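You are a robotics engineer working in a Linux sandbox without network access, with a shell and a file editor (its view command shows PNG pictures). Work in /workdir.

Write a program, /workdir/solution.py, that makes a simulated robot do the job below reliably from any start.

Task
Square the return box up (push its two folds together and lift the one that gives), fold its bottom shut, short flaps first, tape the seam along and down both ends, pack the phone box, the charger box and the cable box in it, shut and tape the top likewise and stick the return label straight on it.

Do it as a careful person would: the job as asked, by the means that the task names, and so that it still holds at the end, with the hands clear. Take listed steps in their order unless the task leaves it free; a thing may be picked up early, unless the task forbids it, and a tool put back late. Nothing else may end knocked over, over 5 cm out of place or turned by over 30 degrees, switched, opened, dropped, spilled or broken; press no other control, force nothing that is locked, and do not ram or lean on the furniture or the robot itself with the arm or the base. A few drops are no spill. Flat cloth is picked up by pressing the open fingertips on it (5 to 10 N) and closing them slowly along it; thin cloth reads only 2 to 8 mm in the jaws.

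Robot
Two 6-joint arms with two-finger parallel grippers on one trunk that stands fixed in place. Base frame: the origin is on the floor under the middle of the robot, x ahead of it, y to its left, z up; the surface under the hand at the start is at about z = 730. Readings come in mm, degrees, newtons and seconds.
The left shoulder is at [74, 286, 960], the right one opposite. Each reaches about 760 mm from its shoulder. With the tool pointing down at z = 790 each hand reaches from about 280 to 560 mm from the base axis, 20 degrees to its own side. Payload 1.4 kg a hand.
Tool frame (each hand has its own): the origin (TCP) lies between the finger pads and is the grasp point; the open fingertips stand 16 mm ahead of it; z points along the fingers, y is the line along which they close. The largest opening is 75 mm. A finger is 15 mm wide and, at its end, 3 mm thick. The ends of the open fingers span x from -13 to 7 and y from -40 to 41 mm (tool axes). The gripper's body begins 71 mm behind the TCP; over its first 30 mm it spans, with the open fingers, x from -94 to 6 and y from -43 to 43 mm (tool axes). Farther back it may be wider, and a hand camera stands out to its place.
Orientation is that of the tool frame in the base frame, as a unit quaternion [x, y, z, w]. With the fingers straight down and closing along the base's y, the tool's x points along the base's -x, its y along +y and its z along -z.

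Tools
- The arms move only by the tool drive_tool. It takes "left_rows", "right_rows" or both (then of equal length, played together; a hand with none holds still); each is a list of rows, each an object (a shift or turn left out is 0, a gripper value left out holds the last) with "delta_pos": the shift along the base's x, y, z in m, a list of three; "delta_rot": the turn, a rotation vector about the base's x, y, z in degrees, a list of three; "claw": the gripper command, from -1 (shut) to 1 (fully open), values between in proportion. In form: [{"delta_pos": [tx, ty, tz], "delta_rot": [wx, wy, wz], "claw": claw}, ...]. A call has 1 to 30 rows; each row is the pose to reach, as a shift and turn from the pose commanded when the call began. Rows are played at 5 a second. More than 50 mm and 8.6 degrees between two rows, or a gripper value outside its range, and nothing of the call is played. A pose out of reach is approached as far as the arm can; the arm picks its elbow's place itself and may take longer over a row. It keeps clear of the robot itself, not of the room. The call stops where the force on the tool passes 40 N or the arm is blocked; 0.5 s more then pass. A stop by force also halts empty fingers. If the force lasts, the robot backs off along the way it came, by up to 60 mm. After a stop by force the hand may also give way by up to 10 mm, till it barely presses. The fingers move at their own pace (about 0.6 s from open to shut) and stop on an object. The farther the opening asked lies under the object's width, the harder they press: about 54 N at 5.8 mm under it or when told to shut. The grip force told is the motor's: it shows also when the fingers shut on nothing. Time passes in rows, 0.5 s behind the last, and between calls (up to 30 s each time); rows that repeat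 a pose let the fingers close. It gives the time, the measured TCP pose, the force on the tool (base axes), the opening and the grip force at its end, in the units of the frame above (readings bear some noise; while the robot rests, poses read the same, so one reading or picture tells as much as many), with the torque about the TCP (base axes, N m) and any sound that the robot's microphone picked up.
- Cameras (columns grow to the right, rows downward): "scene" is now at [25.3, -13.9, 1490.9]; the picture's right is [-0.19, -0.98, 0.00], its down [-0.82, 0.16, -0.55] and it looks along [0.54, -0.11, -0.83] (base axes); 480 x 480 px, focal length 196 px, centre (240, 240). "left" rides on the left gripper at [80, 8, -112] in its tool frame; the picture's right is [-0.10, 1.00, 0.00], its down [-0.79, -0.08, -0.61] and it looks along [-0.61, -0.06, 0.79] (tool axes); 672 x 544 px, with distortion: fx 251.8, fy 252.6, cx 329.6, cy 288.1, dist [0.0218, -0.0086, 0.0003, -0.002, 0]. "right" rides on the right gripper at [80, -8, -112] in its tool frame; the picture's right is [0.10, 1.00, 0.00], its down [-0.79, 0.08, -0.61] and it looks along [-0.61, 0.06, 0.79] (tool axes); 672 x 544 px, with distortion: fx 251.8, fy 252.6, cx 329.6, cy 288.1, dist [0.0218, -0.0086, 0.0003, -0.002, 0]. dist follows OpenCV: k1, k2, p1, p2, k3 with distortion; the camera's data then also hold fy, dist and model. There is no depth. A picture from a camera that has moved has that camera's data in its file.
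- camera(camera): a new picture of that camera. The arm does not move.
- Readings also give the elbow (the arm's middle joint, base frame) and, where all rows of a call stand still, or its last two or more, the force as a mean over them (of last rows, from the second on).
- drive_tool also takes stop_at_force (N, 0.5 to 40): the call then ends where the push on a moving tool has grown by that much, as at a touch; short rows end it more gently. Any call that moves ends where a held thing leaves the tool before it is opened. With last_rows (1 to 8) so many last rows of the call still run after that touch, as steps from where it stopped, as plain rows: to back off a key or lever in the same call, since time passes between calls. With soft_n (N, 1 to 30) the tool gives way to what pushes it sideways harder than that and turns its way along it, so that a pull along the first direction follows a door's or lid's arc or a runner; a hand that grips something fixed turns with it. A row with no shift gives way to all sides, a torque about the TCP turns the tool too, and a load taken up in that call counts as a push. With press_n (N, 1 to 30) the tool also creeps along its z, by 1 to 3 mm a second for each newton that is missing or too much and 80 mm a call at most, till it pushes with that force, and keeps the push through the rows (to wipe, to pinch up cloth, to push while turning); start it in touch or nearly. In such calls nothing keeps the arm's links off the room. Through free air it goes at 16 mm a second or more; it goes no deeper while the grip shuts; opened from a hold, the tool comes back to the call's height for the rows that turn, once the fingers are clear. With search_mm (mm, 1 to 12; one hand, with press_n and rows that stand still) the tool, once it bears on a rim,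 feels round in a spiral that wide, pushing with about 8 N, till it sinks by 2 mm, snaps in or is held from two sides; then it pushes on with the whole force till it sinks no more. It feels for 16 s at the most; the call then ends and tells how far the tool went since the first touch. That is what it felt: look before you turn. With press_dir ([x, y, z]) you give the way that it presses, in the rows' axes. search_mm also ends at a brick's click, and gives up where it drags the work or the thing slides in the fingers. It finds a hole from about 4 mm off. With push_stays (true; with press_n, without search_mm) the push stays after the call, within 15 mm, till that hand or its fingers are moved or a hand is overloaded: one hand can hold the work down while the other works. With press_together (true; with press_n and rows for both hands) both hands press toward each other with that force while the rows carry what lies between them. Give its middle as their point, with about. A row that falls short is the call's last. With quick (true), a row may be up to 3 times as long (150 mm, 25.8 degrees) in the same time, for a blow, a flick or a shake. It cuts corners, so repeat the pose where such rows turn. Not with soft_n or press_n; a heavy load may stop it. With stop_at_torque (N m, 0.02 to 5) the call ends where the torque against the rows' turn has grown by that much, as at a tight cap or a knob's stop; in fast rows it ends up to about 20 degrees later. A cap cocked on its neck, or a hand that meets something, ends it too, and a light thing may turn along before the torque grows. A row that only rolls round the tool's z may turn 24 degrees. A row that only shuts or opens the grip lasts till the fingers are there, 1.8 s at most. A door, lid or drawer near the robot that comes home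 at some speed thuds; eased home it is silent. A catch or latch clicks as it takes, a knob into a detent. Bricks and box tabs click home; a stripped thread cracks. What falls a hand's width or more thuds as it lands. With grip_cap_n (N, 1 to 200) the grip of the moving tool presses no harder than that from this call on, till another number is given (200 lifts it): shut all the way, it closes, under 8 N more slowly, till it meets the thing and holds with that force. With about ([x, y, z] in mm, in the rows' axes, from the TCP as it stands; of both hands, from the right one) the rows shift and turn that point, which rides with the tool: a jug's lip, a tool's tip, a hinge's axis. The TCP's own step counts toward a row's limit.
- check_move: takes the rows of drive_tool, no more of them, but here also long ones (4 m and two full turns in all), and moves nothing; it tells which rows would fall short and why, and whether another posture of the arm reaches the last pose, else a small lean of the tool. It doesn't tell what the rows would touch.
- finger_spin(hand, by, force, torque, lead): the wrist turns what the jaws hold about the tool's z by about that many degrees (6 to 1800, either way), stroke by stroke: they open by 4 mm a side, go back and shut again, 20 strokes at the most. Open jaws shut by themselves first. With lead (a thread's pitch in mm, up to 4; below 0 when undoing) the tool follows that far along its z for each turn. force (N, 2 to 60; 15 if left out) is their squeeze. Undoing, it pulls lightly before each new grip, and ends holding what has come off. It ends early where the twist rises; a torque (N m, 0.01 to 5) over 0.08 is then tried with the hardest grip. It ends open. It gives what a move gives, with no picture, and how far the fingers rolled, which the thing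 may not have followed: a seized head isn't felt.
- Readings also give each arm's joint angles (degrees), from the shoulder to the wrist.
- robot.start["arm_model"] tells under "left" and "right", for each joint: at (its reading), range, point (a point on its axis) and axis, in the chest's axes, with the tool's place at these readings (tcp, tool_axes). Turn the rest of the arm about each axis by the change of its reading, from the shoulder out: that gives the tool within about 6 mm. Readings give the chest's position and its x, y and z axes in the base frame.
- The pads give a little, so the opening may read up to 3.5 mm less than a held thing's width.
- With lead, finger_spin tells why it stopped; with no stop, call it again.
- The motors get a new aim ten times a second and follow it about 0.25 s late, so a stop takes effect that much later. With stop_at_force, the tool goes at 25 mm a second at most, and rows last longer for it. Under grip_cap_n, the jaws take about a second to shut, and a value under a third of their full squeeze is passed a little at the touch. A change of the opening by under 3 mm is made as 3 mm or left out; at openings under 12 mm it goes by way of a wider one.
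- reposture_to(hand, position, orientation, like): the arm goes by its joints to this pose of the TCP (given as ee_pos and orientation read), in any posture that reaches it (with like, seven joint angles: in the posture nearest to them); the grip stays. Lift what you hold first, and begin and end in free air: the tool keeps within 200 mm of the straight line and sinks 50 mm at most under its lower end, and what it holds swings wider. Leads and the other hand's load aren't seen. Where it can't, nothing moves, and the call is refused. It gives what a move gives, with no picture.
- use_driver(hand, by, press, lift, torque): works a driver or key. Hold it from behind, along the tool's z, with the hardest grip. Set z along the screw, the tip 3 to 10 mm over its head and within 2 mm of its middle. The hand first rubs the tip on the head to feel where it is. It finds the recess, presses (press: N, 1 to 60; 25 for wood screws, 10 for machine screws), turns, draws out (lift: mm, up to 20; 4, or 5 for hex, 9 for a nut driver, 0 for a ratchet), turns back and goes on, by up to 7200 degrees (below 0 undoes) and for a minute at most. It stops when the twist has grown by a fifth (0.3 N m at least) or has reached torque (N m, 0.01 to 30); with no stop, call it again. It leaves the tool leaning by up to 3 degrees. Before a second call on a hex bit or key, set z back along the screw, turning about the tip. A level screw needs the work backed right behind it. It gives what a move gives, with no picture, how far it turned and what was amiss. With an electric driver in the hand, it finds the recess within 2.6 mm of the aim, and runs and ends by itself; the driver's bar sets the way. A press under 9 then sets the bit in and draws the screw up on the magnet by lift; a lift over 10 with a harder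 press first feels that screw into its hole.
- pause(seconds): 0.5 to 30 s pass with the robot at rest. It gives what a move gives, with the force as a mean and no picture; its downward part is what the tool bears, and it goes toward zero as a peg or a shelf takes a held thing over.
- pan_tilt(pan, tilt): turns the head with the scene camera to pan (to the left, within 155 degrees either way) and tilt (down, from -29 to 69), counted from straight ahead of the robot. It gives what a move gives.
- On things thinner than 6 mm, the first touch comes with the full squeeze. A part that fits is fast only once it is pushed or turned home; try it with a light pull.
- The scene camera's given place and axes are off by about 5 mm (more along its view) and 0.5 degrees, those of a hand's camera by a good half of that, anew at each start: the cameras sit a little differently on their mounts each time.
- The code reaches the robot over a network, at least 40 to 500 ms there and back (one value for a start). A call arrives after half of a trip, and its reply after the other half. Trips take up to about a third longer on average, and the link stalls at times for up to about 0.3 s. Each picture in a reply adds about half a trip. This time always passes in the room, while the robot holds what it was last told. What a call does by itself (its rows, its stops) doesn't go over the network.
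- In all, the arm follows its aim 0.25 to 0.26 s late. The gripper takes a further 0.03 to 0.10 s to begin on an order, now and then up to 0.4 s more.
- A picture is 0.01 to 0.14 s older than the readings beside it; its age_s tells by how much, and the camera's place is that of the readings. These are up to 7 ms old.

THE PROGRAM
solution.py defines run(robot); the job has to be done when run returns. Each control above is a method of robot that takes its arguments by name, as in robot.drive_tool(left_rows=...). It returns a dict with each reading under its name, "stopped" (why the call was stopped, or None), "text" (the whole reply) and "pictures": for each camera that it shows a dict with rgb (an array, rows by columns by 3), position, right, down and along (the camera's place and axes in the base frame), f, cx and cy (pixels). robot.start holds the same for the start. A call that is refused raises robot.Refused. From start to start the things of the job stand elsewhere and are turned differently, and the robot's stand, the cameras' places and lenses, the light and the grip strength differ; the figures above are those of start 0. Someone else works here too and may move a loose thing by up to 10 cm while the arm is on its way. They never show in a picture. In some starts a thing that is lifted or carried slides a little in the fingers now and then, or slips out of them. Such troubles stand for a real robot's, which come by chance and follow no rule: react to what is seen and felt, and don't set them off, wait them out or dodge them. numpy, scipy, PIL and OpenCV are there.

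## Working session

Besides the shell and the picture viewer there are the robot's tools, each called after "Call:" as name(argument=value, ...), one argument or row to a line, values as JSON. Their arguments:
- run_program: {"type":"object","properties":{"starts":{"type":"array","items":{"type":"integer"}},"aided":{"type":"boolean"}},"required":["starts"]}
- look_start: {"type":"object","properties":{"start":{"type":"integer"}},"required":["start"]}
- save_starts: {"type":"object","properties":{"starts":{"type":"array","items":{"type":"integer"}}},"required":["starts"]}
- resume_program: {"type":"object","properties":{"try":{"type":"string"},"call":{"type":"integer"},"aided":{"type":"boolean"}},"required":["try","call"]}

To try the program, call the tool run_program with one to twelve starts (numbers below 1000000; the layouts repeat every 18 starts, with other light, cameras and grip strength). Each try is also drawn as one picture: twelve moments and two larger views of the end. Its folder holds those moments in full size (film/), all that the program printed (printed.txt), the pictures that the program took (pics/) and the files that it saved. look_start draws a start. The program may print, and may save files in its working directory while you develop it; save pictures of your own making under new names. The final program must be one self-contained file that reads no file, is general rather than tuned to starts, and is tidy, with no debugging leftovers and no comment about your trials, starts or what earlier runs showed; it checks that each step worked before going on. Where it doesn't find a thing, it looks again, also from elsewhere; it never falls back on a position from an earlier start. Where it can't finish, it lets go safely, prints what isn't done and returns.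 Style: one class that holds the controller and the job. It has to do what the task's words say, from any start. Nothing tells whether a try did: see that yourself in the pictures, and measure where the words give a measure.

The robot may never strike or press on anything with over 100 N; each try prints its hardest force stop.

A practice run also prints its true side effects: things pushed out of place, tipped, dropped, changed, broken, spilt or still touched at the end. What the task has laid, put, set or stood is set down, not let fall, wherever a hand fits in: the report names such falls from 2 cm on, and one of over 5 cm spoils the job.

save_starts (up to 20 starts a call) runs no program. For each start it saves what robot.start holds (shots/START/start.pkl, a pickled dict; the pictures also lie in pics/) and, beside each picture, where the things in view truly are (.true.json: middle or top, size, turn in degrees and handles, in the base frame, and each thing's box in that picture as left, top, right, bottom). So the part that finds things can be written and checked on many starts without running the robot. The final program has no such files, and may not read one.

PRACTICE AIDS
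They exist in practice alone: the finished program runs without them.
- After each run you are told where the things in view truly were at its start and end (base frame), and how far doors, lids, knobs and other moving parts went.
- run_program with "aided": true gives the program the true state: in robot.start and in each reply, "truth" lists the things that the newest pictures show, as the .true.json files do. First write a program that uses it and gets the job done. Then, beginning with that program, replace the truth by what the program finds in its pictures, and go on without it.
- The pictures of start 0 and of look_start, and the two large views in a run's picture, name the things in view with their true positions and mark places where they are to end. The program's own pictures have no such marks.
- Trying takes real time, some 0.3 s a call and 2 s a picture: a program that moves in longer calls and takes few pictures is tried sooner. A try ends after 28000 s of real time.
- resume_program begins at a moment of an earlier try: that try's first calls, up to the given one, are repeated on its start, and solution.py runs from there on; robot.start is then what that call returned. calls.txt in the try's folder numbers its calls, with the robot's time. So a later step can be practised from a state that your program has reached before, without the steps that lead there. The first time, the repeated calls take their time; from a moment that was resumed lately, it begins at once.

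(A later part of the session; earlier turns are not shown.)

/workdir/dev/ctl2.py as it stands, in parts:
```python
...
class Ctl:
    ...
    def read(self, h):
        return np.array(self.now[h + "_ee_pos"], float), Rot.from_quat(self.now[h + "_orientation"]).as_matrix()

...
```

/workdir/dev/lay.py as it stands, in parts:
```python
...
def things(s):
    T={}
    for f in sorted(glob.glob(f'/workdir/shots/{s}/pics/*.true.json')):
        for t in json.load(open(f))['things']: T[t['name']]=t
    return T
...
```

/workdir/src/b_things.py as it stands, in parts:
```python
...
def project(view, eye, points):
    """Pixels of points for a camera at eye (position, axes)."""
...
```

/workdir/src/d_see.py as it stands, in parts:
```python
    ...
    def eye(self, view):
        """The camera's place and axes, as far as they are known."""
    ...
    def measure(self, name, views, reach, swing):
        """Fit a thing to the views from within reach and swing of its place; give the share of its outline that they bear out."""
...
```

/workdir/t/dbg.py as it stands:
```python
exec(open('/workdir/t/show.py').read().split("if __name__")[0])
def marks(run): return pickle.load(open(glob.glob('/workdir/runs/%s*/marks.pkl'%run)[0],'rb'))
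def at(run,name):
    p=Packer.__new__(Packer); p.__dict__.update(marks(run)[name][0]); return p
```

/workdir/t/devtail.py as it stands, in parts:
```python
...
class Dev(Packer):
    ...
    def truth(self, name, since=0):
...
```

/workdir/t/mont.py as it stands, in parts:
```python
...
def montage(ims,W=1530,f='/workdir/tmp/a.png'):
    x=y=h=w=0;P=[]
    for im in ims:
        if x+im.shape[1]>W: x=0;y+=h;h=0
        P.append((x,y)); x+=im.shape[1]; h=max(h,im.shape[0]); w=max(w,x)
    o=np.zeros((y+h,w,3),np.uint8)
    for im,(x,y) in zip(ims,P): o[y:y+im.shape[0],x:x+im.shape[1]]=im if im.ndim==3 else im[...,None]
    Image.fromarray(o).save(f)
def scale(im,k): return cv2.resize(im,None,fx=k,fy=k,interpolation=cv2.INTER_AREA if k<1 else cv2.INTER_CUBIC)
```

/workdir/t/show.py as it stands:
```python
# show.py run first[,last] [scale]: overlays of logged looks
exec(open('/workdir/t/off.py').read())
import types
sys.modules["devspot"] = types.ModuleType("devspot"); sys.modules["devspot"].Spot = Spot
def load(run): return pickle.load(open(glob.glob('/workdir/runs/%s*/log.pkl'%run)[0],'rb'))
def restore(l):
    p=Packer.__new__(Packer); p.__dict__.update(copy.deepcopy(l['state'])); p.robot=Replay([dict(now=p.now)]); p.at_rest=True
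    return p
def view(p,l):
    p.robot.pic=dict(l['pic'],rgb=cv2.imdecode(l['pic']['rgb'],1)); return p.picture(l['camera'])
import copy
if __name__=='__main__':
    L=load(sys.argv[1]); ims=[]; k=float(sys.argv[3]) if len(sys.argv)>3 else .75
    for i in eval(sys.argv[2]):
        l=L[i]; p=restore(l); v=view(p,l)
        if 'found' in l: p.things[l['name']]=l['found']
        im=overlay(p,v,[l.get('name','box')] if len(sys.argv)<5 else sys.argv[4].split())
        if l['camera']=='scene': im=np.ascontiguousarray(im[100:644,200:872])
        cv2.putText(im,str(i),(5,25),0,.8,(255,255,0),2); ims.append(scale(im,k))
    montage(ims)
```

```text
@ stand_up0 169 @ crease0 187 @ seal0 256 @ lay_down0 321 @ stand_up1 339 look#67 box  491 -128 -77 90 -2 0 3 -1 | err 18 1 12 180 -2 0 1 -2 | exp 1 0 0 | 0.96 67
@ phone0 357 @ charger0 374 @ cable0 391 @ crease1 408 @ seal1 493 @ peel_label0 558 @ lay_label0 576 @ press_label0 589 @ put_gun_back0 605 The box is folded, packed, taped and labelled.
end 621 t1339 cpu 53 pics 128 12:08:25 12:44:07

start 17: the program ran to its end; ended at 1362 s after 740 calls; force stops 1, the hardest at 40 N; side effects: none; picture: runs/110_start17/film.png
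truly, at the start (base frame, mm): return box middle [497.0, -252.0, 732.0], turned -138.0 degrees; phone box middle [686.0, 121.0, 745.0], turned 141.0 degrees; return box inside top [470.0, -223.0, 803.0], turned -138.0 degrees; charger box middle [473.0, 154.0, 747.0], turned -66.0 degrees; cable box middle [412.0, -73.0, 743.0], turned -89.0 degrees; return label middle [660.0, -27.0, 805.0], turned -92.0 degrees; return box back bottom flap middle [339.0, -287.0, 741.0], turned to 0.0 degrees (shut 90.0, open 0.0); return box back wall middle [393.0, -347.0, 741.0], turned to 178.0 degrees (shut 90.0, open 0.0); return box front bottom flap middle [442.0, -192.0, 732.0], turned to 0.0 degrees (shut 90.0, open 0.0); return box left bottom flap middle [463.0, -178.0, 738.0], turned to 0.0 degrees (shut 90.0, open 0.0); return box back top flap middle [448.0, -407.0, 741.0], turned to 0.0 degrees (shut 90.0, open 0.0); return box left wall middle [515.0, -235.0, 738.0], turned to 2.0 degrees (shut 90.0, open 0.0); return box front top flap middle [552.0, -312.0, 732.0], turned to 0.0 degrees (shut 90.0, open 0.0); return box left top flap middle [567.0, -293.0, 738.0], turned to 0.0 degrees (shut 90.0, open 0.0); red tape gun middle [429.0, -562.0, 759.0], turned -5.0 degrees; box leaflet middle [766.0, -350.0, 863.0], turned -91.0 degrees
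truly, at the end (base frame, mm): return box middle [483.0, -193.0, 777.0], turned -47.0 degrees; return label middle [454.0, -232.0, 825.0], turned -137.0 degrees; red tape gun middle [435.0, -564.0, 759.0], turned -5.0 degrees; return box back top flap middle [405.0, -267.0, 823.0], turned to 90.0 degrees (shut 90.0, open 0.0); return box right top flap middle [473.0, -287.0, 819.0], turned to 89.7 degrees (shut 90.0, open 0.0); return box back wall middle [379.0, -292.0, 777.0], turned to 90.2 degrees (shut 90.0, open 0.0); return box right wall middle [497.0, -313.0, 777.0], turned to 89.8 degrees (shut 90.0, open 0.0); return box front top flap middle [457.0, -218.0, 823.0], turned to 90.0 degrees (shut 90.0, open 0.0); return box left top flap middle [389.0, -198.0, 819.0], turned to 89.7 degrees (shut 90.0, open 0.0)
truly, parts that move: return box back bottom flap turns from 90 (shut) to 0 (open) degrees: 0 at the start, -29 to 90.2 on the way, 90 at the end; return box back wall turns from 90 (shut) to 0 (open) degrees: 178 at the start, 45 to 178 on the way, 90.2 at the end; return box front bottom flap turns from 90 (shut) to 0 (open) degrees: 0 at the start, -0.5 to 90.3 on the way, 90 at the end; return box left bottom flap turns from 90 (shut) to 0 (open) degrees: 0 at the start, 0 to 117 on the way, 89.7 at the end; return box back top flap turns from 90 (shut) to 0 (open) degrees: 0 at the start, -10 to 90.3 on the way, 90 at the end; return box left wall turns from 90 (shut) to 0 (open) degrees: 2 at the start, 2 to 135 on the way, 89.8 at the end; return box front top flap turns from 90 (shut) to 0 (open) degrees: 0 at the start, -22.2 to 90 on the way, 90 at the end; return box left top flap turns from 90 (shut) to 0 (open) degrees: 0 at the start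, 0 to 103.3 on the way, 89.7 at the end
@ survey0 0 gauge [ 2.2 -4.3  0.5] share 0.89
@ square_up0 53 look#21 box  446 -302 -137 2 0 0 0 0 | err 10 -17 12 -2 0 0 0 0 | exp 1 1 0 | 0.95 182
look#23 box  428 -152 -144 2 0 0 0 0 | err 10 -16 12 -2 0 0 0 0 | exp -3 12 7 | 1.00 224
@ stand_up0 198 @ crease0 216 @ seal0 285 @ lay_down0 350 @ stand_up1 368 look#76 box  466 -137 -78 90 -4 2 -1 -1 | err 21 3 12 180 -4 2 -2 -2 | exp 0 0 0 | 0.98 95
@ phone0 386 @ charger0 403   ! 409 drive_tool [('stopped', 'stopped in row 4 (left hand): the held thing left the tool; the commanded pose is now the measured one')]
TROUBLE 411 RuntimeError('stopped in row 4 (left hand): the held thing left the tool; the commanded pose is now the measured one') ['pack:1565', 'shift:584', 'go:537', 'play:566']
   review 0.94 s 90 -1 -2 0 -1; 0.91 s 90 -1 -2 -1 -1; l[-1 1 0] w21.9 r[0 0 1] w47.8
@ charger1 427 @ cable0 458 @ crease1 475 @ seal1 561 @ peel_label0 625 @ lay_label0 673 @ press_label0 686 @ put_gun_back0 702   ! 706 drive_tool [('stopped', 'stopped in row 5 (right hand): the force on the tool passed its limit at 40 N (the readings are from after the stop); the commanded pose is now the measured one')]
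TROUBLE 708 RuntimeError('stopped in row 5 (right hand): the force on the tool passed its limit at 40 N (the readings are from after the stop); the commanded pose is now the measured one') ['move_gun:1178', 'take:992', 'go:537', 'play:566']
   review 0.93 s 90 90 90 90 90; l[-1 2 1] w35.1 r[1 1 1] w74.8
@ put_gun_back1 724 The box is folded, packed, taped and labelled.
end 740 t1362 cpu 68 pics 157 12:09:14 12:45:56

start 23: the program ran to its end; ended at 437 s after 223 calls; force stops 0; side effects: none; picture: runs/110_start23/film.png
truly, at the start (base frame, mm): phone box middle [298.0, -109.0, 745.0], turned 94.0 degrees; return box inside top [457.0, -273.0, 803.0], turned -72.0 degrees; charger box middle [418.0, -69.0, 747.0], turned -60.0 degrees; cable box middle [571.0, -59.0, 743.0], turned -82.0 degrees; return label middle [655.0, -45.0, 805.0], turned -90.0 degrees; return box left bottom flap middle [413.0, -261.0, 738.0], turned to 0.0 degrees (shut 90.0, open 0.0); return box front bottom flap middle [417.0, -286.0, 732.0], turned to 0.0 degrees (shut 90.0, open 0.0); return box left wall middle [487.0, -237.0, 738.0], turned to 2.0 degrees (shut 90.0, open 0.0); return box back bottom flap middle [461.0, -419.0, 741.0], turned to 0.0 degrees (shut 90.0, open 0.0); return box left top flap middle [561.0, -213.0, 738.0], turned to 0.0 degrees (shut 90.0, open 0.0); return box back wall middle [538.0, -394.0, 741.0], turned to 178.0 degrees (shut 90.0, open 0.0); return box front top flap middle [572.0, -236.0, 732.0], turned to 0.0 degrees (shut 90.0, open 0.0); return box back top flap middle [615.0, -369.0, 741.0], turned to 0.0 degrees (shut 90.0, open 0.0)
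truly, at the end (base frame, mm): return box middle [422.0, -74.0, 732.0], turned -86.0 degrees; phone box middle [330.0, 208.0, 745.0], turned -180.0 degrees; return box inside top [382.0, -77.0, 803.0], turned -86.0 degrees; charger box middle [463.0, 207.0, 747.0], turned 90.0 degrees; cable box middle [555.0, 223.0, 743.0], turned 90.0 degrees; return label middle [655.0, -45.0, 805.0], turned -90.0 degrees; return box right bottom flap middle [355.0, -244.0, 734.0], turned to 0.0 degrees (shut 90.0, open 0.0); return box right wall middle [433.0, -239.0, 734.0], turned to 2.0 degrees (shut 90.0, open 0.0); return box back bottom flap middle [350.0, -219.0, 741.0], turned to 0.0 degrees (shut 90.0, open 0.0); return box back wall middle [431.0, -214.0, 741.0], turned to 178.0 degrees (shut 90.0, open 0.0); return box left wall middle [420.0, -49.0, 738.0], turned to 2.0 degrees (shut 90.0, open 0.0); return box left bottom flap middle [343.0, -54.0, 738.0], turned to 0.0 degrees (shut 90.0, open 0.0); return box right top flap middle [510.0, -234.0, 734.0], turned to -0.0 degrees (shut 90.0, open 0.0); red tape gun middle [469.0, -758.0, 759.0], turned 25.0 degrees; return box left top flap middle [497.0, -44.0, 738.0], turned to 0.0 degrees (shut 90.0, open 0.0); return box back top flap middle [512.0, -208.0, 741.0], turned to 0.0 degrees (shut 90.0, open 0.0)
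truly, parts that move: return box left bottom flap turns from 90 (shut) to 0 (open) degrees: 0 at the start, 0 to 0 on the way, 0 at the end; return box front bottom flap turns from 90 (shut) to 0 (open) degrees: 0 at the start, 0 to 0.1 on the way, 0.1 at the end; return box left wall turns from 90 (shut) to 0 (open) degrees: 2 at the start, 2 to 2 on the way, 2 at the end; return box back bottom flap turns from 90 (shut) to 0 (open) degrees: 0 at the start, 0 to 0 on the way, 0 at the end; return box left top flap turns from 90 (shut) to 0 (open) degrees: 0 at the start, 0 to 0 on the way, 0 at the end; return box back wall turns from 90 (shut) to 0 (open) degrees: 178 at the start, 178 to 178 on the way, 178 at the end; return box front top flap turns from 90 (shut) to 0 (open) degrees: 0 at the start, 0 to 0.1 on the way, 0.1 at the end; return box back top flap turns from 90 (shut) to 0 (open) degrees: 0 at the start, 0 to 0 on the way, 0 at the end
@ survey0 0 gauge [-1.5 -1.8  0.2] share 0.87
@ square_up0 53   ! 154 drive_tool [('stopped', 'stopped in row 6 (right hand): the held thing left the tool; the commanded pose is now the measured one')]
TROUBLE 156 RuntimeError('stopped in row 6 (right hand): the held thing left the tool; the commanded pose is now the measured one') ['carry:1022', 'travel:656', 'go:537', 'play:566']
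   review 0.94 l 2 0 0 0 0; 0.91 l 2 0 0 0 0; l[-2 1 0] w22.1 r[1 1 3] w22.1
@ square_up1 172 TROUBLE 175 RuntimeError('the tape gun is out of reach') ['square_up:1241', 'move_gun:1178', 'take:985', 'choose:1169']
   review 0.92 l 2 0 0 0 0; 0.89 l 2 0 0 0 0; l[0 0 1] w43.9 r[1 1 2] w74.9
@ square_up2 191 TROUBLE 191 RuntimeError('the tape gun is out of reach') ['square_up:1241', 'move_gun:1178', 'take:985', 'choose:1169']
   review 0.92 l 2 0 0 0 0; 0.89 l 2 0 0 0 0; l[-1 -1 0] w66.0 r[0 0 2] w74.9
@ square_up3 207 TROUBLE 207 RuntimeError('the tape gun is out of reach') ['square_up:1241', 'move_gun:1178', 'take:985', 'choose:1169']
   review 0.92 l 2 0 0 0 0; 0.89 l 2 0 0 0 0; l[0 0 1] w74.9 r[2 1 1] w74.9
@ square_up4 223 TROUBLE 223 RuntimeError('the tape gun is out of reach') ['square_up:1241', 'move_gun:1178', 'take:985', 'choose:1169']
ERR 223 KeyboardInterrupt() [('script', 1912), ('work', 1696), ('attempt', 1891)]
end 223 t436 cpu 52 pics 53 12:07:35 12:20:28

start 22: the program ran to its end; ended at 1335 s after 677 calls; force stops 0; side effects: none; picture: runs/110_start22/film.png
truly, at the start (base frame, mm): return box middle [341.0, -73.0, 732.0], turned -82.0 degrees; phone box middle [506.0, 110.0, 745.0], turned 86.0 degrees; return box inside top [302.0, -79.0, 803.0], turned -82.0 degrees; charger box middle [549.0, -111.0, 747.0], turned -92.0 degrees; cable box middle [376.0, 122.0, 743.0], turned -51.0 degrees; return label middle [632.0, 188.0, 805.0], turned -57.0 degrees; return box back bottom flap middle [281.0, -223.0, 741.0], turned to 0.0 degrees (shut 90.0, open 0.0); return box back wall middle [361.0, -211.0, 741.0], turned to 178.0 degrees (shut 90.0, open 0.0); return box front bottom flap middle [260.0, -85.0, 732.0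], turned to 0.0 degrees (shut 90.0, open 0.0); return box left bottom flap middle [261.0, -59.0, 738.0], turned to 0.0 degrees (shut 90.0, open 0.0); return box left wall middle [337.0, -48.0, 738.0], turned to 2.0 degrees (shut 90.0, open 0.0); return box back top flap middle [442.0, -200.0, 741.0], turned to 0.0 degrees (shut 90.0, open 0.0); return box front top flap middle [421.0, -61.0, 732.0], turned to 0.0 degrees (shut 90.0, open 0.0); return box left top flap middle [414.0, -37.0, 738.0], turned to 0.0 degrees (shut 90.0, open 0.0); red tape gun middle [473.0, -407.0, 759.0], turned 5.0 degrees; label feeder middle [654.0, 203.0, 767.0], turned -57.0 degrees
truly, at the end (base frame, mm): return box middle [480.0, -100.0, 777.0], turned -48.0 degrees; return label middle [442.0, -137.0, 825.0], turned -138.0 degrees; red tape gun middle [472.0, -403.0, 759.0], turned 2.0 degrees; return box back top flap middle [400.0, -173.0, 823.0], turned to 90.1 degrees (shut 90.0, open 0.0)
truly, parts that move: return box back bottom flap turns from 90 (shut) to 0 (open) degrees: 0 at the start, -27.4 to 90.3 on the way, 90 at the end; return box back wall turns from 90 (shut) to 0 (open) degrees: 178 at the start, 45 to 178 on the way, 90.3 at the end; return box front bottom flap turns from 90 (shut) to 0 (open) degrees: 0 at the start, -0.7 to 90.3 on the way, 90 at the end; return box left bottom flap turns from 90 (shut) to 0 (open) degrees: 0 at the start, 0 to 117.8 on the way, 89.7 at the end; return box left wall turns from 90 (shut) to 0 (open) degrees: 2 at the start, 2 to 135 on the way, 89.7 at the end; return box back top flap turns from 90 (shut) to 0 (open) degrees: 0 at the start, -11 to 90.3 on the way, 90.1 at the end; return box front top flap turns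 from 90 (shut) to 0 (open) degrees: 0 at the start, -20.1 to 90.3 on the way, 90.2 at the end; return box left top flap turns from 90 (shut) to 0 (open) degrees: 0 at the start, 0 to 103.3 on the way, 89.9 at the end
@ survey0 0 gauge [ 0.4 -0.5  0.3] share 0.85
@ square_up0 53 look#33 box  419 -43 -88 87 1 4 -3 0 | err 22 -1 12 1 1 4 -3 0 | exp -7 -4 2 | 0.95 330
@ stand_up0 163 @ crease0 181 @ seal0 250 @ lay_down0 315 @ stand_up1 333 look#66 box  460 -134 -72 90 -1 1 2 -2 | err 18 6 12 180 -1 1 1 -4 | exp 2 -1 0 | 0.98 87
@ phone0 351 @ charger0 368 @ cable0 385 @ crease1 402 @ seal1 487 @ peel_label0 552 TROUBLE 569 RuntimeError('the fingers missed the label') ['peel_label:1617']
   review 0.92 s 90 90 90 90 90; l[0 1 0] w22.1 r[0 1 1] w74.8
@ peel_label1 585 TROUBLE 600 RuntimeError('the fingers missed the label') ['peel_label:1617']
   review 0.95 s 90 90 90 90 90; l[-1 0 0] w22.1 r[2 0 2] w74.8
@ peel_label2 616 @ lay_label0 632 @ press_label0 645 @ put_gun_back0 661 The box is folded, packed, taped and labelled.
end 677 t1335 cpu 62 pics 153 12:07:38 12:44:56
```

```bash
cd /workdir; grep -n "gun\|@\|!" runs/110_start23/full.txt | cut -c1-170 | head -40; python3 -c "
import pickle;T=pickle.load(open('tmp/truth.pkl','rb'))
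for s in range(18): print(s,T[s]['gun'],end='; ')"; sed -n 145,160p runs/110_start23/calls.txt | cut -c1-200
```

```text
1:0 @ survey0 t0 12:07:35
2:53 @ square_up0 t104 12:10:41
24:148 look#35 gun  528 -662 28 | err -3 -2 0 | exp 4 4 4 | 0.79 103
25:154   ! 154 drive_tool [('stopped', 'stopped in row 6 (right hand): the held thing left the tool; the commanded pose is now the measured one')]
27:172 @ square_up1 t332 12:17:34
28:173 look#40 gun  465 -758 25 | err -5 0 0 | exp -2 13 -17 | 0.72 101
30:191 @ square_up2 t371 12:18:37
32:207 @ square_up3 t404 12:19:32
34:223 @ square_up4 t436 12:20:26
0 [ 519. -645.    6.]; 1 [ 462. -545.  -10.]; 2 [ 539. -512.   33.]; 3 [ 503. -582.  -13.]; 4 [ 473. -407.    5.]; 5 [ 530. -660.   28.]; 6 [ 536. -565.   26.]; 7 [ 504. -579.   -5.]; 8 [ 528. -596.   -8.]; 9 [ 526. -542.    5.]; 145 285.4 s camera
146 285.8 s camera
147 286.0 s camera
148 292.3 s drive_tool
149 293.6 s pause
150 293.9 s camera
151 295.7 s drive_tool
152 297.8 s drive_tool
153 299.2 s drive_tool
154 301.8 s drive_tool
155 302.8 s reposture_to
156 303.9 s reposture_to
157 304.8 s reposture_to
158 305.6 s reposture_to
159 307.1 s drive_tool
160 308.7 s drive_toolTraceback (most recent call last):
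  File "<string>", line 3, in <module>
    for s in range(18): print(s,T[s]['gun'],end='; ')
                                ~~~~^^^^^^^
KeyError: 'gun'
```

View /workdir/runs/110_start23/film.png

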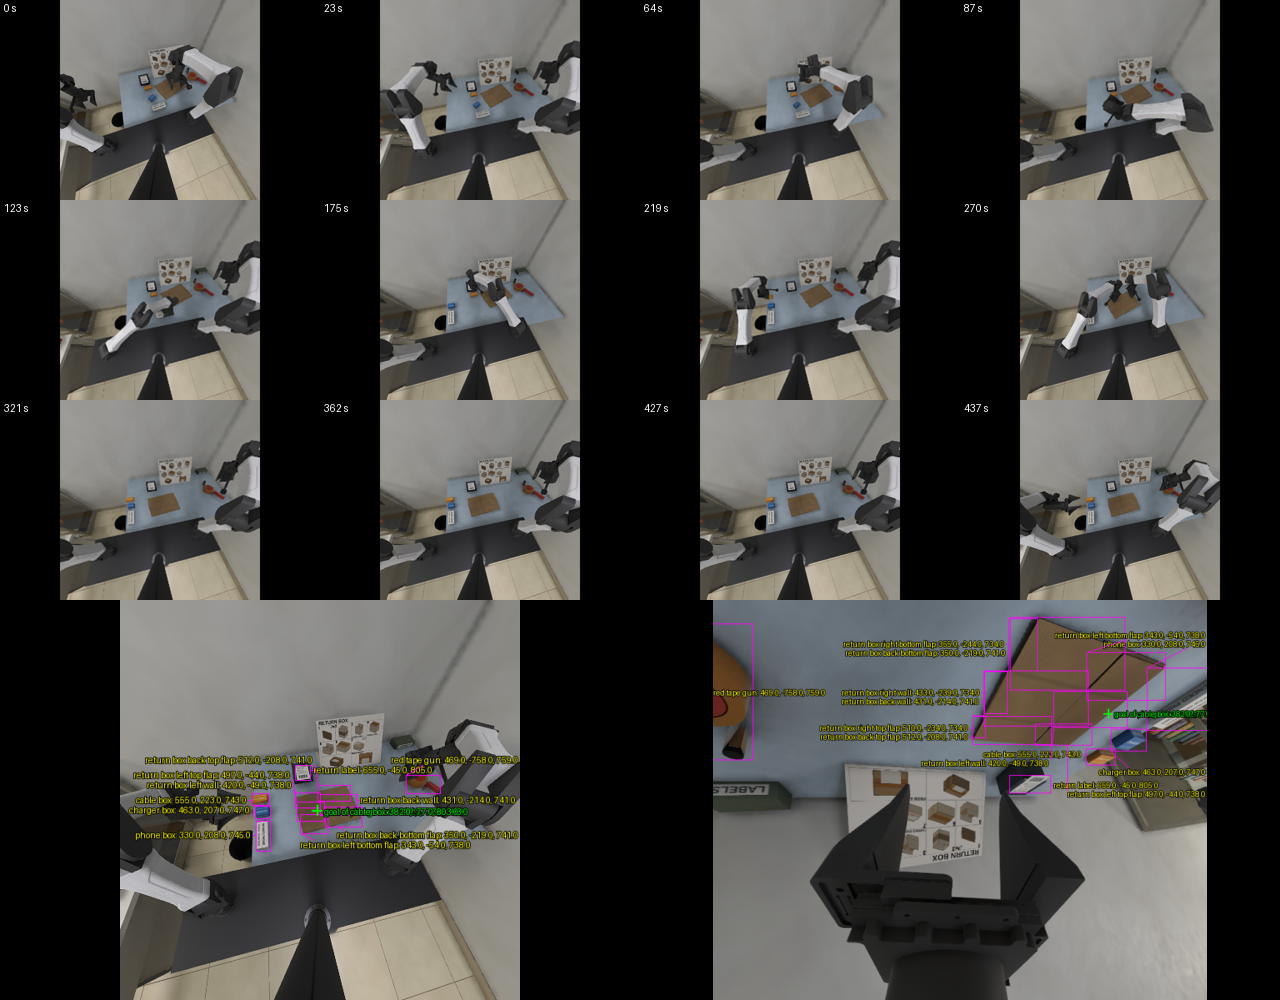

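```bash
cd /workdir; sed -n '/@ peel_label0/,/@ lay_label0/p' runs/110_start19/full.txt | cut -c1-150 | head -50;  sed -n '/@ peel_label0/,/@ lay_label0/p' runs/110_start17/full.txt | cut -c1-150; sed -n '/@ peel_label0/,/@ lay_label0/p' runs/110_start14/full.txt | cut -c1-150; for s in 11 12 13 16 22 ; do echo == $s; sed -n '/@ peel_label0/,/@ lay_label0/p' runs/110_start$s/full.txt | grep -v "box\|slid"| cut -c1-150 | head -12; done
```

```text
538 @ peel_label0 t1113 12:39:23
539 look#106 box  434 -148 -48 90 90 90 90 90 | err 0 -2 0 0 0 0 0 0 | exp 0 1 0 | 0.96 253
543 look#109 label  622 27 -90 | err -1 0 -1 | exp 0 -3 0 | 0.85 84
548 look#112 box  434 -146 -48 90 90 90 90 90 | err 0 0 0 0 0 0 0 0 | exp 0 -2 0 | 0.70 274
554    slid [ 2.2 -7.5 -0. ] l[1 -1 -2] w0.0 r[-7 3 2] w0.0
555    slid [ 1.4  2.2 -0. ] l[1 -1 -2] w0.0 r[-6 1 2] w0.0
555    slid [ 1.4  2.2 -0. ] l[1 -1 -2] w0.0 r[-6 1 2] w0.0
557 look#114 box  430 -170 -44 90 90 90 90 90 | err 0 -1 0 0 0 0 0 0 | exp 5 -40 -4 | 0.67 253
561 look#116 box  430 -168 -44 90 90 90 90 90 | err 0 0 0 0 0 0 0 0 | exp 0 -1 0 | 0.71 258
567    slid [ 3.1 -7.3 -0. ] l[1 -1 -2] w0.0 r[-7 3 2] w0.0
568    slid [ 2.6  7.4 -0. ] l[1 -1 -2] w0.0 r[-4 -4 2] w0.0
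569    slid [ 2.7  7.2 -0. ] l[1 -1 -2] w0.0 r[-1 -11 1] w0.0
572 look#118 box  424 -187 -37 90 90 90 90 90 | err -1 0 0 0 0 0 0 0 | exp 11 -23 -7 | 0.64 259
576 look#120 box  425 -187 -37 90 90 90 90 90 | err -1 0 0 0 0 0 0 0 | exp -1 0 0 | 0.71 239
582    slid [ 6.  -3.4 -0. ] l[0 0 -1] w0.0 r[-7 -1 1] w0.0
583    slid [ 3.5  0.8 -0. ] l[0 0 -1] w0.0 r[-9 -4 1] w0.0
584    slid [ 2.3  2.3 -0. ] l[0 0 0] w0.0 r[-10 -7 1] w0.0
586 look#122 box  425 -189 -37 90 90 90 90 90 | err -1 -1 0 0 0 0 0 0 | exp 10 -21 0 | 0.71 275
590 look#124 box  425 -188 -36 90 90 90 90 90 | err -1 -1 0 0 0 0 0 0 | exp 0 0 0 | 0.71 236
596    slid [ 5.2 -2.3 -0. ] l[0 0 0] w0.0 r[-6 -1 1] w0.0
597    slid [ 3.3 -0.3 -0. ] l[0 0 0] w0.0 r[-8 -3 2] w0.0
598    slid [ 2.8  0.6 -0. ] l[0 0 0] w0.0 r[-10 -5 1] w0.0
600 look#126 box  426 -190 -37 90 90 90 90 90 | err 0 -1 0 0 0 0 0 0 | exp 9 -20 0 | 0.70 273
604 look#128 box  425 -189 -36 90 90 90 90 90 | err -1 -1 0 0 0 0 0 0 | exp 0 -1 0 | 0.71 236
610    slid [ 6.  -3.5 -0. ] l[0 0 0] w0.0 r[-7 -1 1] w0.0
611    slid [ 3.4  1.3 -0. ] l[0 0 0] w0.0 r[-9 -4 1] w0.0
612    slid [ 2.5  1.3 -0. ] l[0 0 0] w0.0 r[-10 -6 2] w0.0
614 look#130 box  426 -191 -36 90 90 90 90 90 | err -1 -1 0 0 0 0 0 0 | exp 9 -19 0 | 0.71 256
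618 look#132 box  426 -191 -36 90 90 90 90 90 | err 0 -1 0 0 0 0 0 0 | exp 0 0 0 | 0.71 237
624    slid [ 4.8 -2.8 -0. ] l[0 0 0] w0.0 r[-6 -1 2] w0.0
625    slid [ 3.   1.1 -0. ] l[0 0 0] w0.0 r[-7 -3 2] w0.0
626    slid [ 2.1  1.5 -0. ] l[0 0 0] w0.0 r[-8 -6 2] w0.0
628 look#134 box  425 -191 -36 90 90 90 90 90 | err -1 -1 0 0 0 0 0 0 | exp 10 -19 0 | 0.73 258
632 look#136 box  426 -192 -36 90 90 90 90 90 | err 0 -1 0 0 0 0 0 0 | exp -1 0 0 | 0.73 236
638    slid [ 5.6 -2.2 -0. ] l[0 0 1] w0.0 r[-6 -2 2] w0.0
639    slid [ 3.9  0.9 -0. ] l[0 0 1] w0.0 r[-8 -5 2] w0.0
640    slid [ 3.2  1.1 -0. ] l[0 0 1] w0.0 r[-10 -7 1] w0.0
643 look#138 box  426 -193 -36 90 90 90 90 90 | err -1 -1 0 -1 0 0 0 0 | exp 9 -17 0 | 0.71 256
647 look#140 box  426 -192 -36 90 90 90 90 90 | err -1 0 0 -1 0 0 0 0 | exp 0 -1 0 | 0.72 238
653    slid [ 5.1 -3.9 -0. ] l[0 0 1] w0.0 r[-6 0 2] w0.0
654    slid [ 3.   0.6 -0. ] l[0 0 1] w0.0 r[-9 -2 2] w0.0
655    slid [ 2.9  1.3 -0. ] l[0 0 1] w0.0 r[-10 -5 1] w0.0
657 look#142 box  426 -193 -36 90 90 90 90 90 | err -1 -1 0 0 0 0 0 0 | exp 9 -17 0 | 0.71 257
676    review 0.90 s 90 90 90 90 90; l[0 1 0] w22.1 r[1 0 2] w22.1
676 @ peel_label1 t1308 12:43:57
676 look#148 box  426 -195 -37 90 90 90 90 90 | err 0 -3 0 0 0 0 0 0 | exp 0 0 0 | 0.85 278
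679 look#151 label  621 25 -90 | err -2 -2 -1 | exp 1 2 0 | 0.92 84
684 look#154 label  617 25 -89 | err -7 -1 0 | exp 4 -1 -1 | 0.90 88
689    before l[-2 -1 2] w22.1 r[1 0 2] w22.1
690    in l[-1 -1 3] w22.1 r[1 0 2] w22.1
625 @ peel_label0 t1163 12:41:26
626 look#125 box  428 -148 -48 90 90 90 90 90 | err 0 -1 0 0 0 0 0 0 | exp 0 1 0 | 0.96 270
630 look#128 label  660 -27 -90 | err -2 -1 1 | exp 1 1 -1 | 0.96 82
635 look#131 box  428 -147 -48 90 90 90 90 90 | err 0 0 0 0 0 0 0 0 | exp 0 -1 0 | 0.74 293
641    slid [ 0.9 -7.3 -0. ] l[2 -1 -3] w0.0 r[-6 4 1] w0.0
642    slid [ 0.  -3.9 -0. ] l[2 -1 -3] w0.0 r[-9 7 2] w0.0
643    slid [-0.4  1.  -0. ] l[2 -1 -3] w0.0 r[-8 6 2] w0.0
645 look#133 box  434 -235 -47 90 90 90 90 90 | err -1 0 0 0 0 0 0 0 | exp 1 -15 -1 | 0.71 286
649 look#135 box  434 -235 -47 90 90 90 90 90 | err -1 1 0 0 0 0 0 0 | exp 1 -1 0 | 0.71 269
655    slid [ 2.5 -9.1 -0. ] l[2 -1 -3] w0.0 r[-8 4 2] w0.0
656    slid [ 1.4  1.7 -0. ] l[2 -1 -3] w0.0 r[-8 2 2] w0.0
656    slid [ 1.4  1.7 -0. ] l[2 -1 -3] w0.0 r[-8 2 2] w0.0
658 look#137 box  435 -243 -47 90 90 90 90 90 | err -1 1 0 0 0 0 0 0 | exp 0 -7 -1 | 0.70 271
665 look#139 label  658 -26 -92 | err -5 0 0 | exp 3 -1 1 | 0.94 86
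670    before l[-1 -1 3] w21.9 r[1 -1 -3] w0.0
671    in l[1 -1 4] w21.9 r[1 -1 -3] w0.0
673 @ lay_label0 t1240 12:43:13
683 @ peel_label0 t1338 12:45:56
684 look#142 box  428 -149 -49 90 90 90 90 90 | err -1 -1 0 0 0 0 0 0 | exp 0 1 0 | 0.96 245
688 look#145 label  625 -9 -90 | err -2 -2 -1 | exp 1 0 0 | 0.92 86
693 look#148 box  427 -147 -48 90 90 90 90 90 | err -1 1 0 0 0 0 0 0 | exp 0 -2 0 | 0.71 260
699    slid [-1.9 -6.6 -0. ] l[2 1 -3] w0.0 r[-4 6 3] w0.0
700    slid [-1.2 -3.  -0. ] l[2 2 -3] w0.0 r[-5 9 2] w0.0
700    slid [-1.2 -3.  -0. ] l[2 2 -3] w0.0 r[-5 9 2] w0.0
702 look#150 box  421 -222 -48 90 90 90 90 90 | err -1 0 0 0 0 0 0 0 | exp -1 -8 -1 | 0.72 259
709 look#152 label  623 -9 -89 | err -4 -2 0 | exp 2 0 -1 | 0.95 92
714    before l[-1 -2 1] w22.1 r[0 0 -2] w0.0
715    in l[0 -2 3] w22.1 r[0 0 -2] w0.0
717 @ lay_label0 t1402 12:47:12
== 11
567 @ peel_label0 t1072 12:41:17
572 look#115 label  678 12 -88 | err -3 3 0 | exp 2 -4 0 | 0.76 88
577 look#118 label  679 7 -87 | err -2 -2 1 | exp -1 4 -1 | 0.90 97
582    before l[-1 -1 1] w22.1 r[0 0 -1] w59.8
583    in l[0 0 3] w22.1 r[0 0 -1] w59.8
585 @ lay_label0 t1100 12:41:59
== 12
569 @ peel_label0 t1162 12:41:49
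574 look#115 label  644 13 -65 | err 1 -1 0 | exp -1 0 0 | 0.88 90
597 look#122 label  643 12 -64 | err 0 -2 0 | exp 1 1 0 | 0.94 85
602    before l[-1 -4 2] w22.0 r[1 0 -1] w0.0
603    in l[0 -2 4] w22.0 r[1 0 -1] w0.0
605 @ lay_label0 t1237 12:43:26
== 13
564 @ peel_label0 t1090 12:38:13
569 look#115 label  674 19 -96 | err -3 3 0 | exp 2 -4 0 | 0.78 82
574 look#118 label  673 17 -95 | err -4 0 1 | exp 1 2 -1 | 0.83 90
579    before l[-1 -3 1] w22.0 r[0 1 -1] w59.9
580    in l[0 -2 3] w22.0 r[0 1 -1] w59.9
597    review 0.99 s 90 90 90 90 90; l[-1 1 0] w22.3 r[1 0 3] w74.9
597 @ peel_label1 t1139 12:39:22
600 look#128 label  673 17 -97 | err -4 1 -1 | exp 0 -1 2 | 0.90 79
605 look#131 label  675 16 -95 | err -2 0 1 | exp -1 1 -2 | 0.87 87
610    before l[0 -3 1] w22.3 r[1 0 2] w74.9
611    in l[0 -1 4] w22.3 r[1 0 2] w74.9
628    review 0.99 s 90 90 90 90 90; l[-1 1 1] w22.3 r[0 0 1] w74.9
== 16
558 @ peel_label0 t1198 12:41:02
563 look#112 label  647 61 -87 | err -4 -1 0 | exp 3 -1 0 | 0.88 82
568 look#115 label  647 60 -86 | err -4 -2 0 | exp 0 1 0 | 0.90 84
573    before l[0 1 0] w22.0 r[0 1 -1] w59.8
574    in l[0 1 2] w22.0 r[0 1 -1] w59.8
576 @ lay_label0 t1235 12:41:48
== 22
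552 @ peel_label0 t1111 12:39:48
557 look#111 label  631 190 -57 | err -1 -1 0 | exp 0 -1 0 | 0.90 90
562 look#114 label  630 189 -56 | err -2 -2 0 | exp 1 1 0 | 0.90 71
567    before l[0 -2 3] w22.0 r[1 -1 -1] w59.8
568    in l[-1 -2 1] w22.0 r[1 -1 -1] w59.8
585    review 0.92 s 90 90 90 90 90; l[0 1 0] w22.1 r[0 1 1] w74.8
585 @ peel_label1 t1164 12:40:56
588 look#124 label  629 187 -57 | err -1 -4 0 | exp 1 2 0 | 0.90 90
593 look#127 label  627 187 -57 | err -3 -4 0 | exp 2 0 0 | 0.89 81
598    before l[0 -2 0] w22.1 r[0 1 1] w74.8
599    in l[0 -1 3] w22.1 r[0 1 1] w74.8
616    review 0.95 s 90 90 90 90 90; l[-1 0 0] w22.1 r[2 0 2] w74.8
```

```bash
cd /workdir; ls runs/110_start13 runs/110_start13/film; sed -n '575,590p;700,706p' runs/110_start13/calls.txt; sed -n '565,572p;628,634p' runs/110_start22/calls.txt; cd t; python3 - <<'E'
exec(open('/workdir/t/dbg.py').read())
for r in ('110_start22','110_start11','110_start12','110_start14','110_start15','110_start16','110_start17','110_start19','108_start36','108_start39','108_start42','108_start44','108_start7'):
    p=at(r,'lay_label0'); print(r,p.now['left_gripper_width'],p.now['left_gripper_force'],p.swivel)
E
```

```text
runs/110_start13:
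calls.txt
film
film.png
full.txt
log.pkl
marks.pkl
pics
printed.txt
solution.py

runs/110_start13/film:
00_0s.png
01_196s.png
02_364s.png
03_621s.png
04_877s.png
05_1014s.png
06_1108s.png
07_1141s.png
08_1198s.png
09_1265s.png
10_1275s.png
11_1293s.png
575 1108.1 s pause
576 1108.2 s camera
577 1108.3 s camera
578 1108.5 s camera
579 1110.1 s drive_tool
580 1111.9 s drive_tool
581 1113.9 s drive_tool
582 1114.7 s reposture_to
583 1115.5 s reposture_to
584 1116.9 s drive_tool
585 1118.5 s drive_tool
586 1119.9 s drive_tool
587 1121.4 s drive_tool
588 1126.7 s drive_tool
589 1129.5 s drive_tool
590 1130.7 s pause
700 1286.9 s camera
701 1287.1 s camera
702 1287.3 s camera
703 1289.0 s drive_tool
704 1290.8 s drive_tool
705 1292.8 s drive_tool
565 1131.2 s camera
566 1131.5 s camera
567 1133.2 s drive_tool
568 1135.1 s drive_tool
569 1137.2 s drive_tool
570 1138.1 s reposture_to
571 1139.0 s reposture_to
572 1140.5 s drive_tool
628 1226.2 s camera
629 1227.8 s drive_tool
630 1229.7 s drive_tool
631 1231.8 s drive_tool
632 1237.4 s drive_tool
633 1240.9 s drive_tool
634 1242.2 s pause
110_start22 0.2 58.9 -5
110_start11 0.3 57.4 -25
110_start12 0.4 57.8 -5
110_start14 0.3 50.7 -10
110_start15 0.3 59.4 -5
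110_start16 0.1 58.8 -5
110_start17 0.3 57.5 0
110_start19 0.2 50.9 -10
108_start36 0.3 54.1 -25
108_start39 0.2 51.5 -30
108_start42 0.2 50.5 -25
108_start44 0.2 55.9 0
108_start7 0.3 56.7 -25
```

View /workdir/runs/110_start13/film.png

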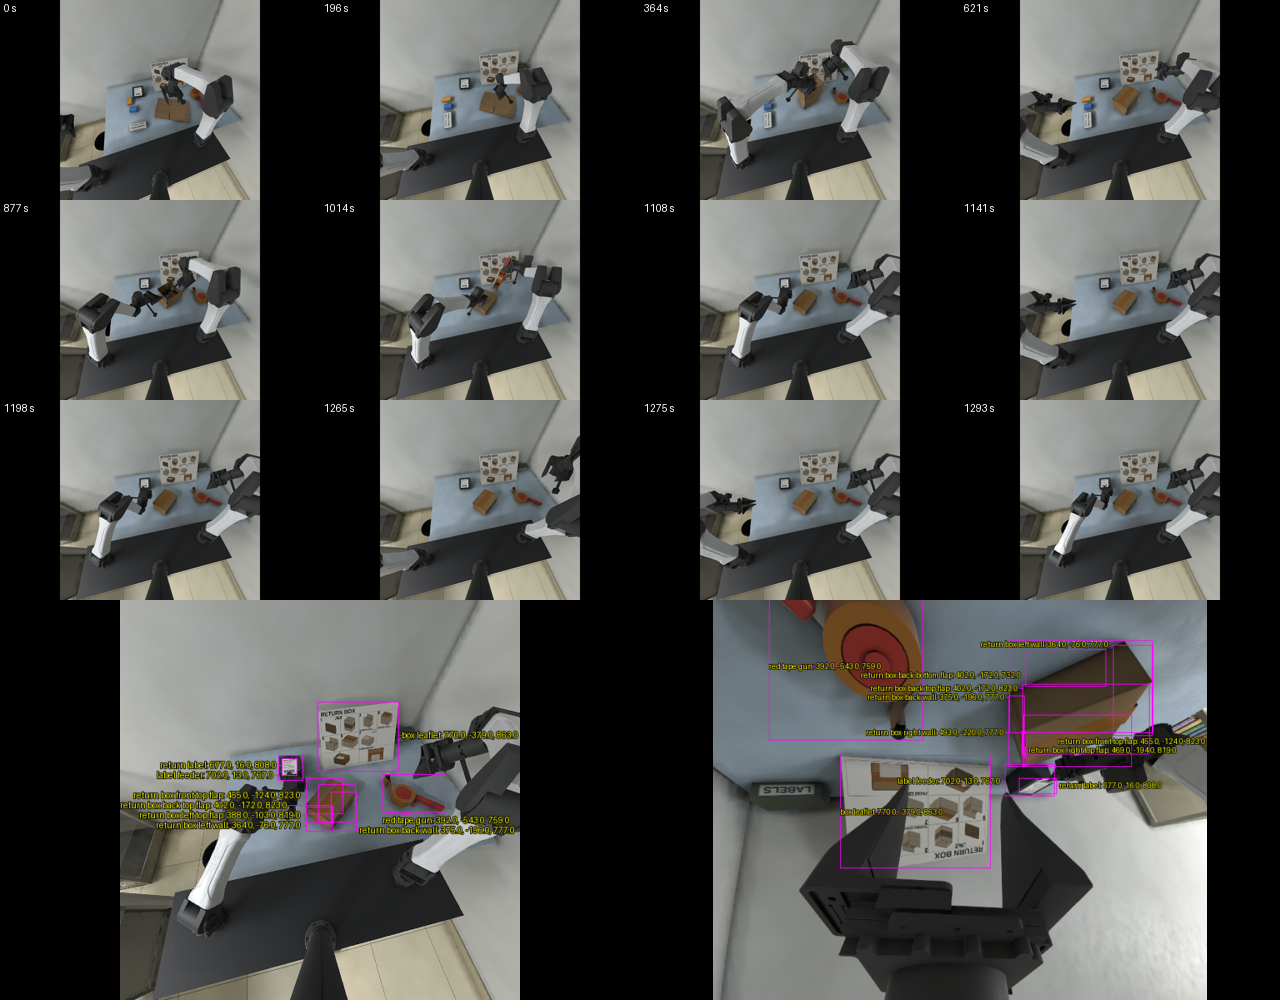

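```bash
cd /workdir/t; cat > lb.py <<'E'
exec(open('/workdir/t/dbg.py').read())
ims=[]
for r in ('110_start22','110_start11','110_start12','110_start14','110_start15','110_start16','110_start17','110_start19'):
    L=load(r); n=marks(r)['lay_label0'][1]
    i=[k for k,l in enumerate(L) if l['n']>n][0]
    out=[]
    for idx in ((i-3,),(i,),(i+1,),(i,i+1)):
        p=restore(L[idx[0]]); vs=[view(p,L[k]) for k in idx]
        if 'feeder' in p.things: p.things['label']=p.things.pop('feeder')
        st=p.things['label'].copy(); s=p.measure('label',vs,10,8); out.append('%.2f/%d'%p.share)
        if len(idx)==1 and r[-2:] in ('22','11','12','16'):
            v=vs[0]; c=project(v,p.eye(v),np.r_[st[:2],805]); k=4 if v.camera=='scene' else 2
            ims.append(scale(cv2.getRectSubPix(v.rgb,(240//k,240//k),c.tolist()).clip(0,255).astype(np.uint8),k))
    print(r,*out)
montage(ims)
E
python3 lb.py
```

```text
110_start22 1.00/22 0.10/30 0.10/18 0.06/48
110_start11 0.76/21 0.16/32 0.18/22 0.13/54
110_start12 0.81/26 0.12/34 0.00/0 0.12/34
110_start14 0.90/18 0.05/22 0.38/26 0.24/46
110_start15 0.95/19 0.13/23 0.38/24 0.25/48
110_start16 0.80/16 0.08/26 0.32/22 0.25/48
110_start17 1.00/22 0.15/34 0.08/24 0.14/58
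110_start19 0.90/18 0.11/28 0.27/22 0.20/50
```

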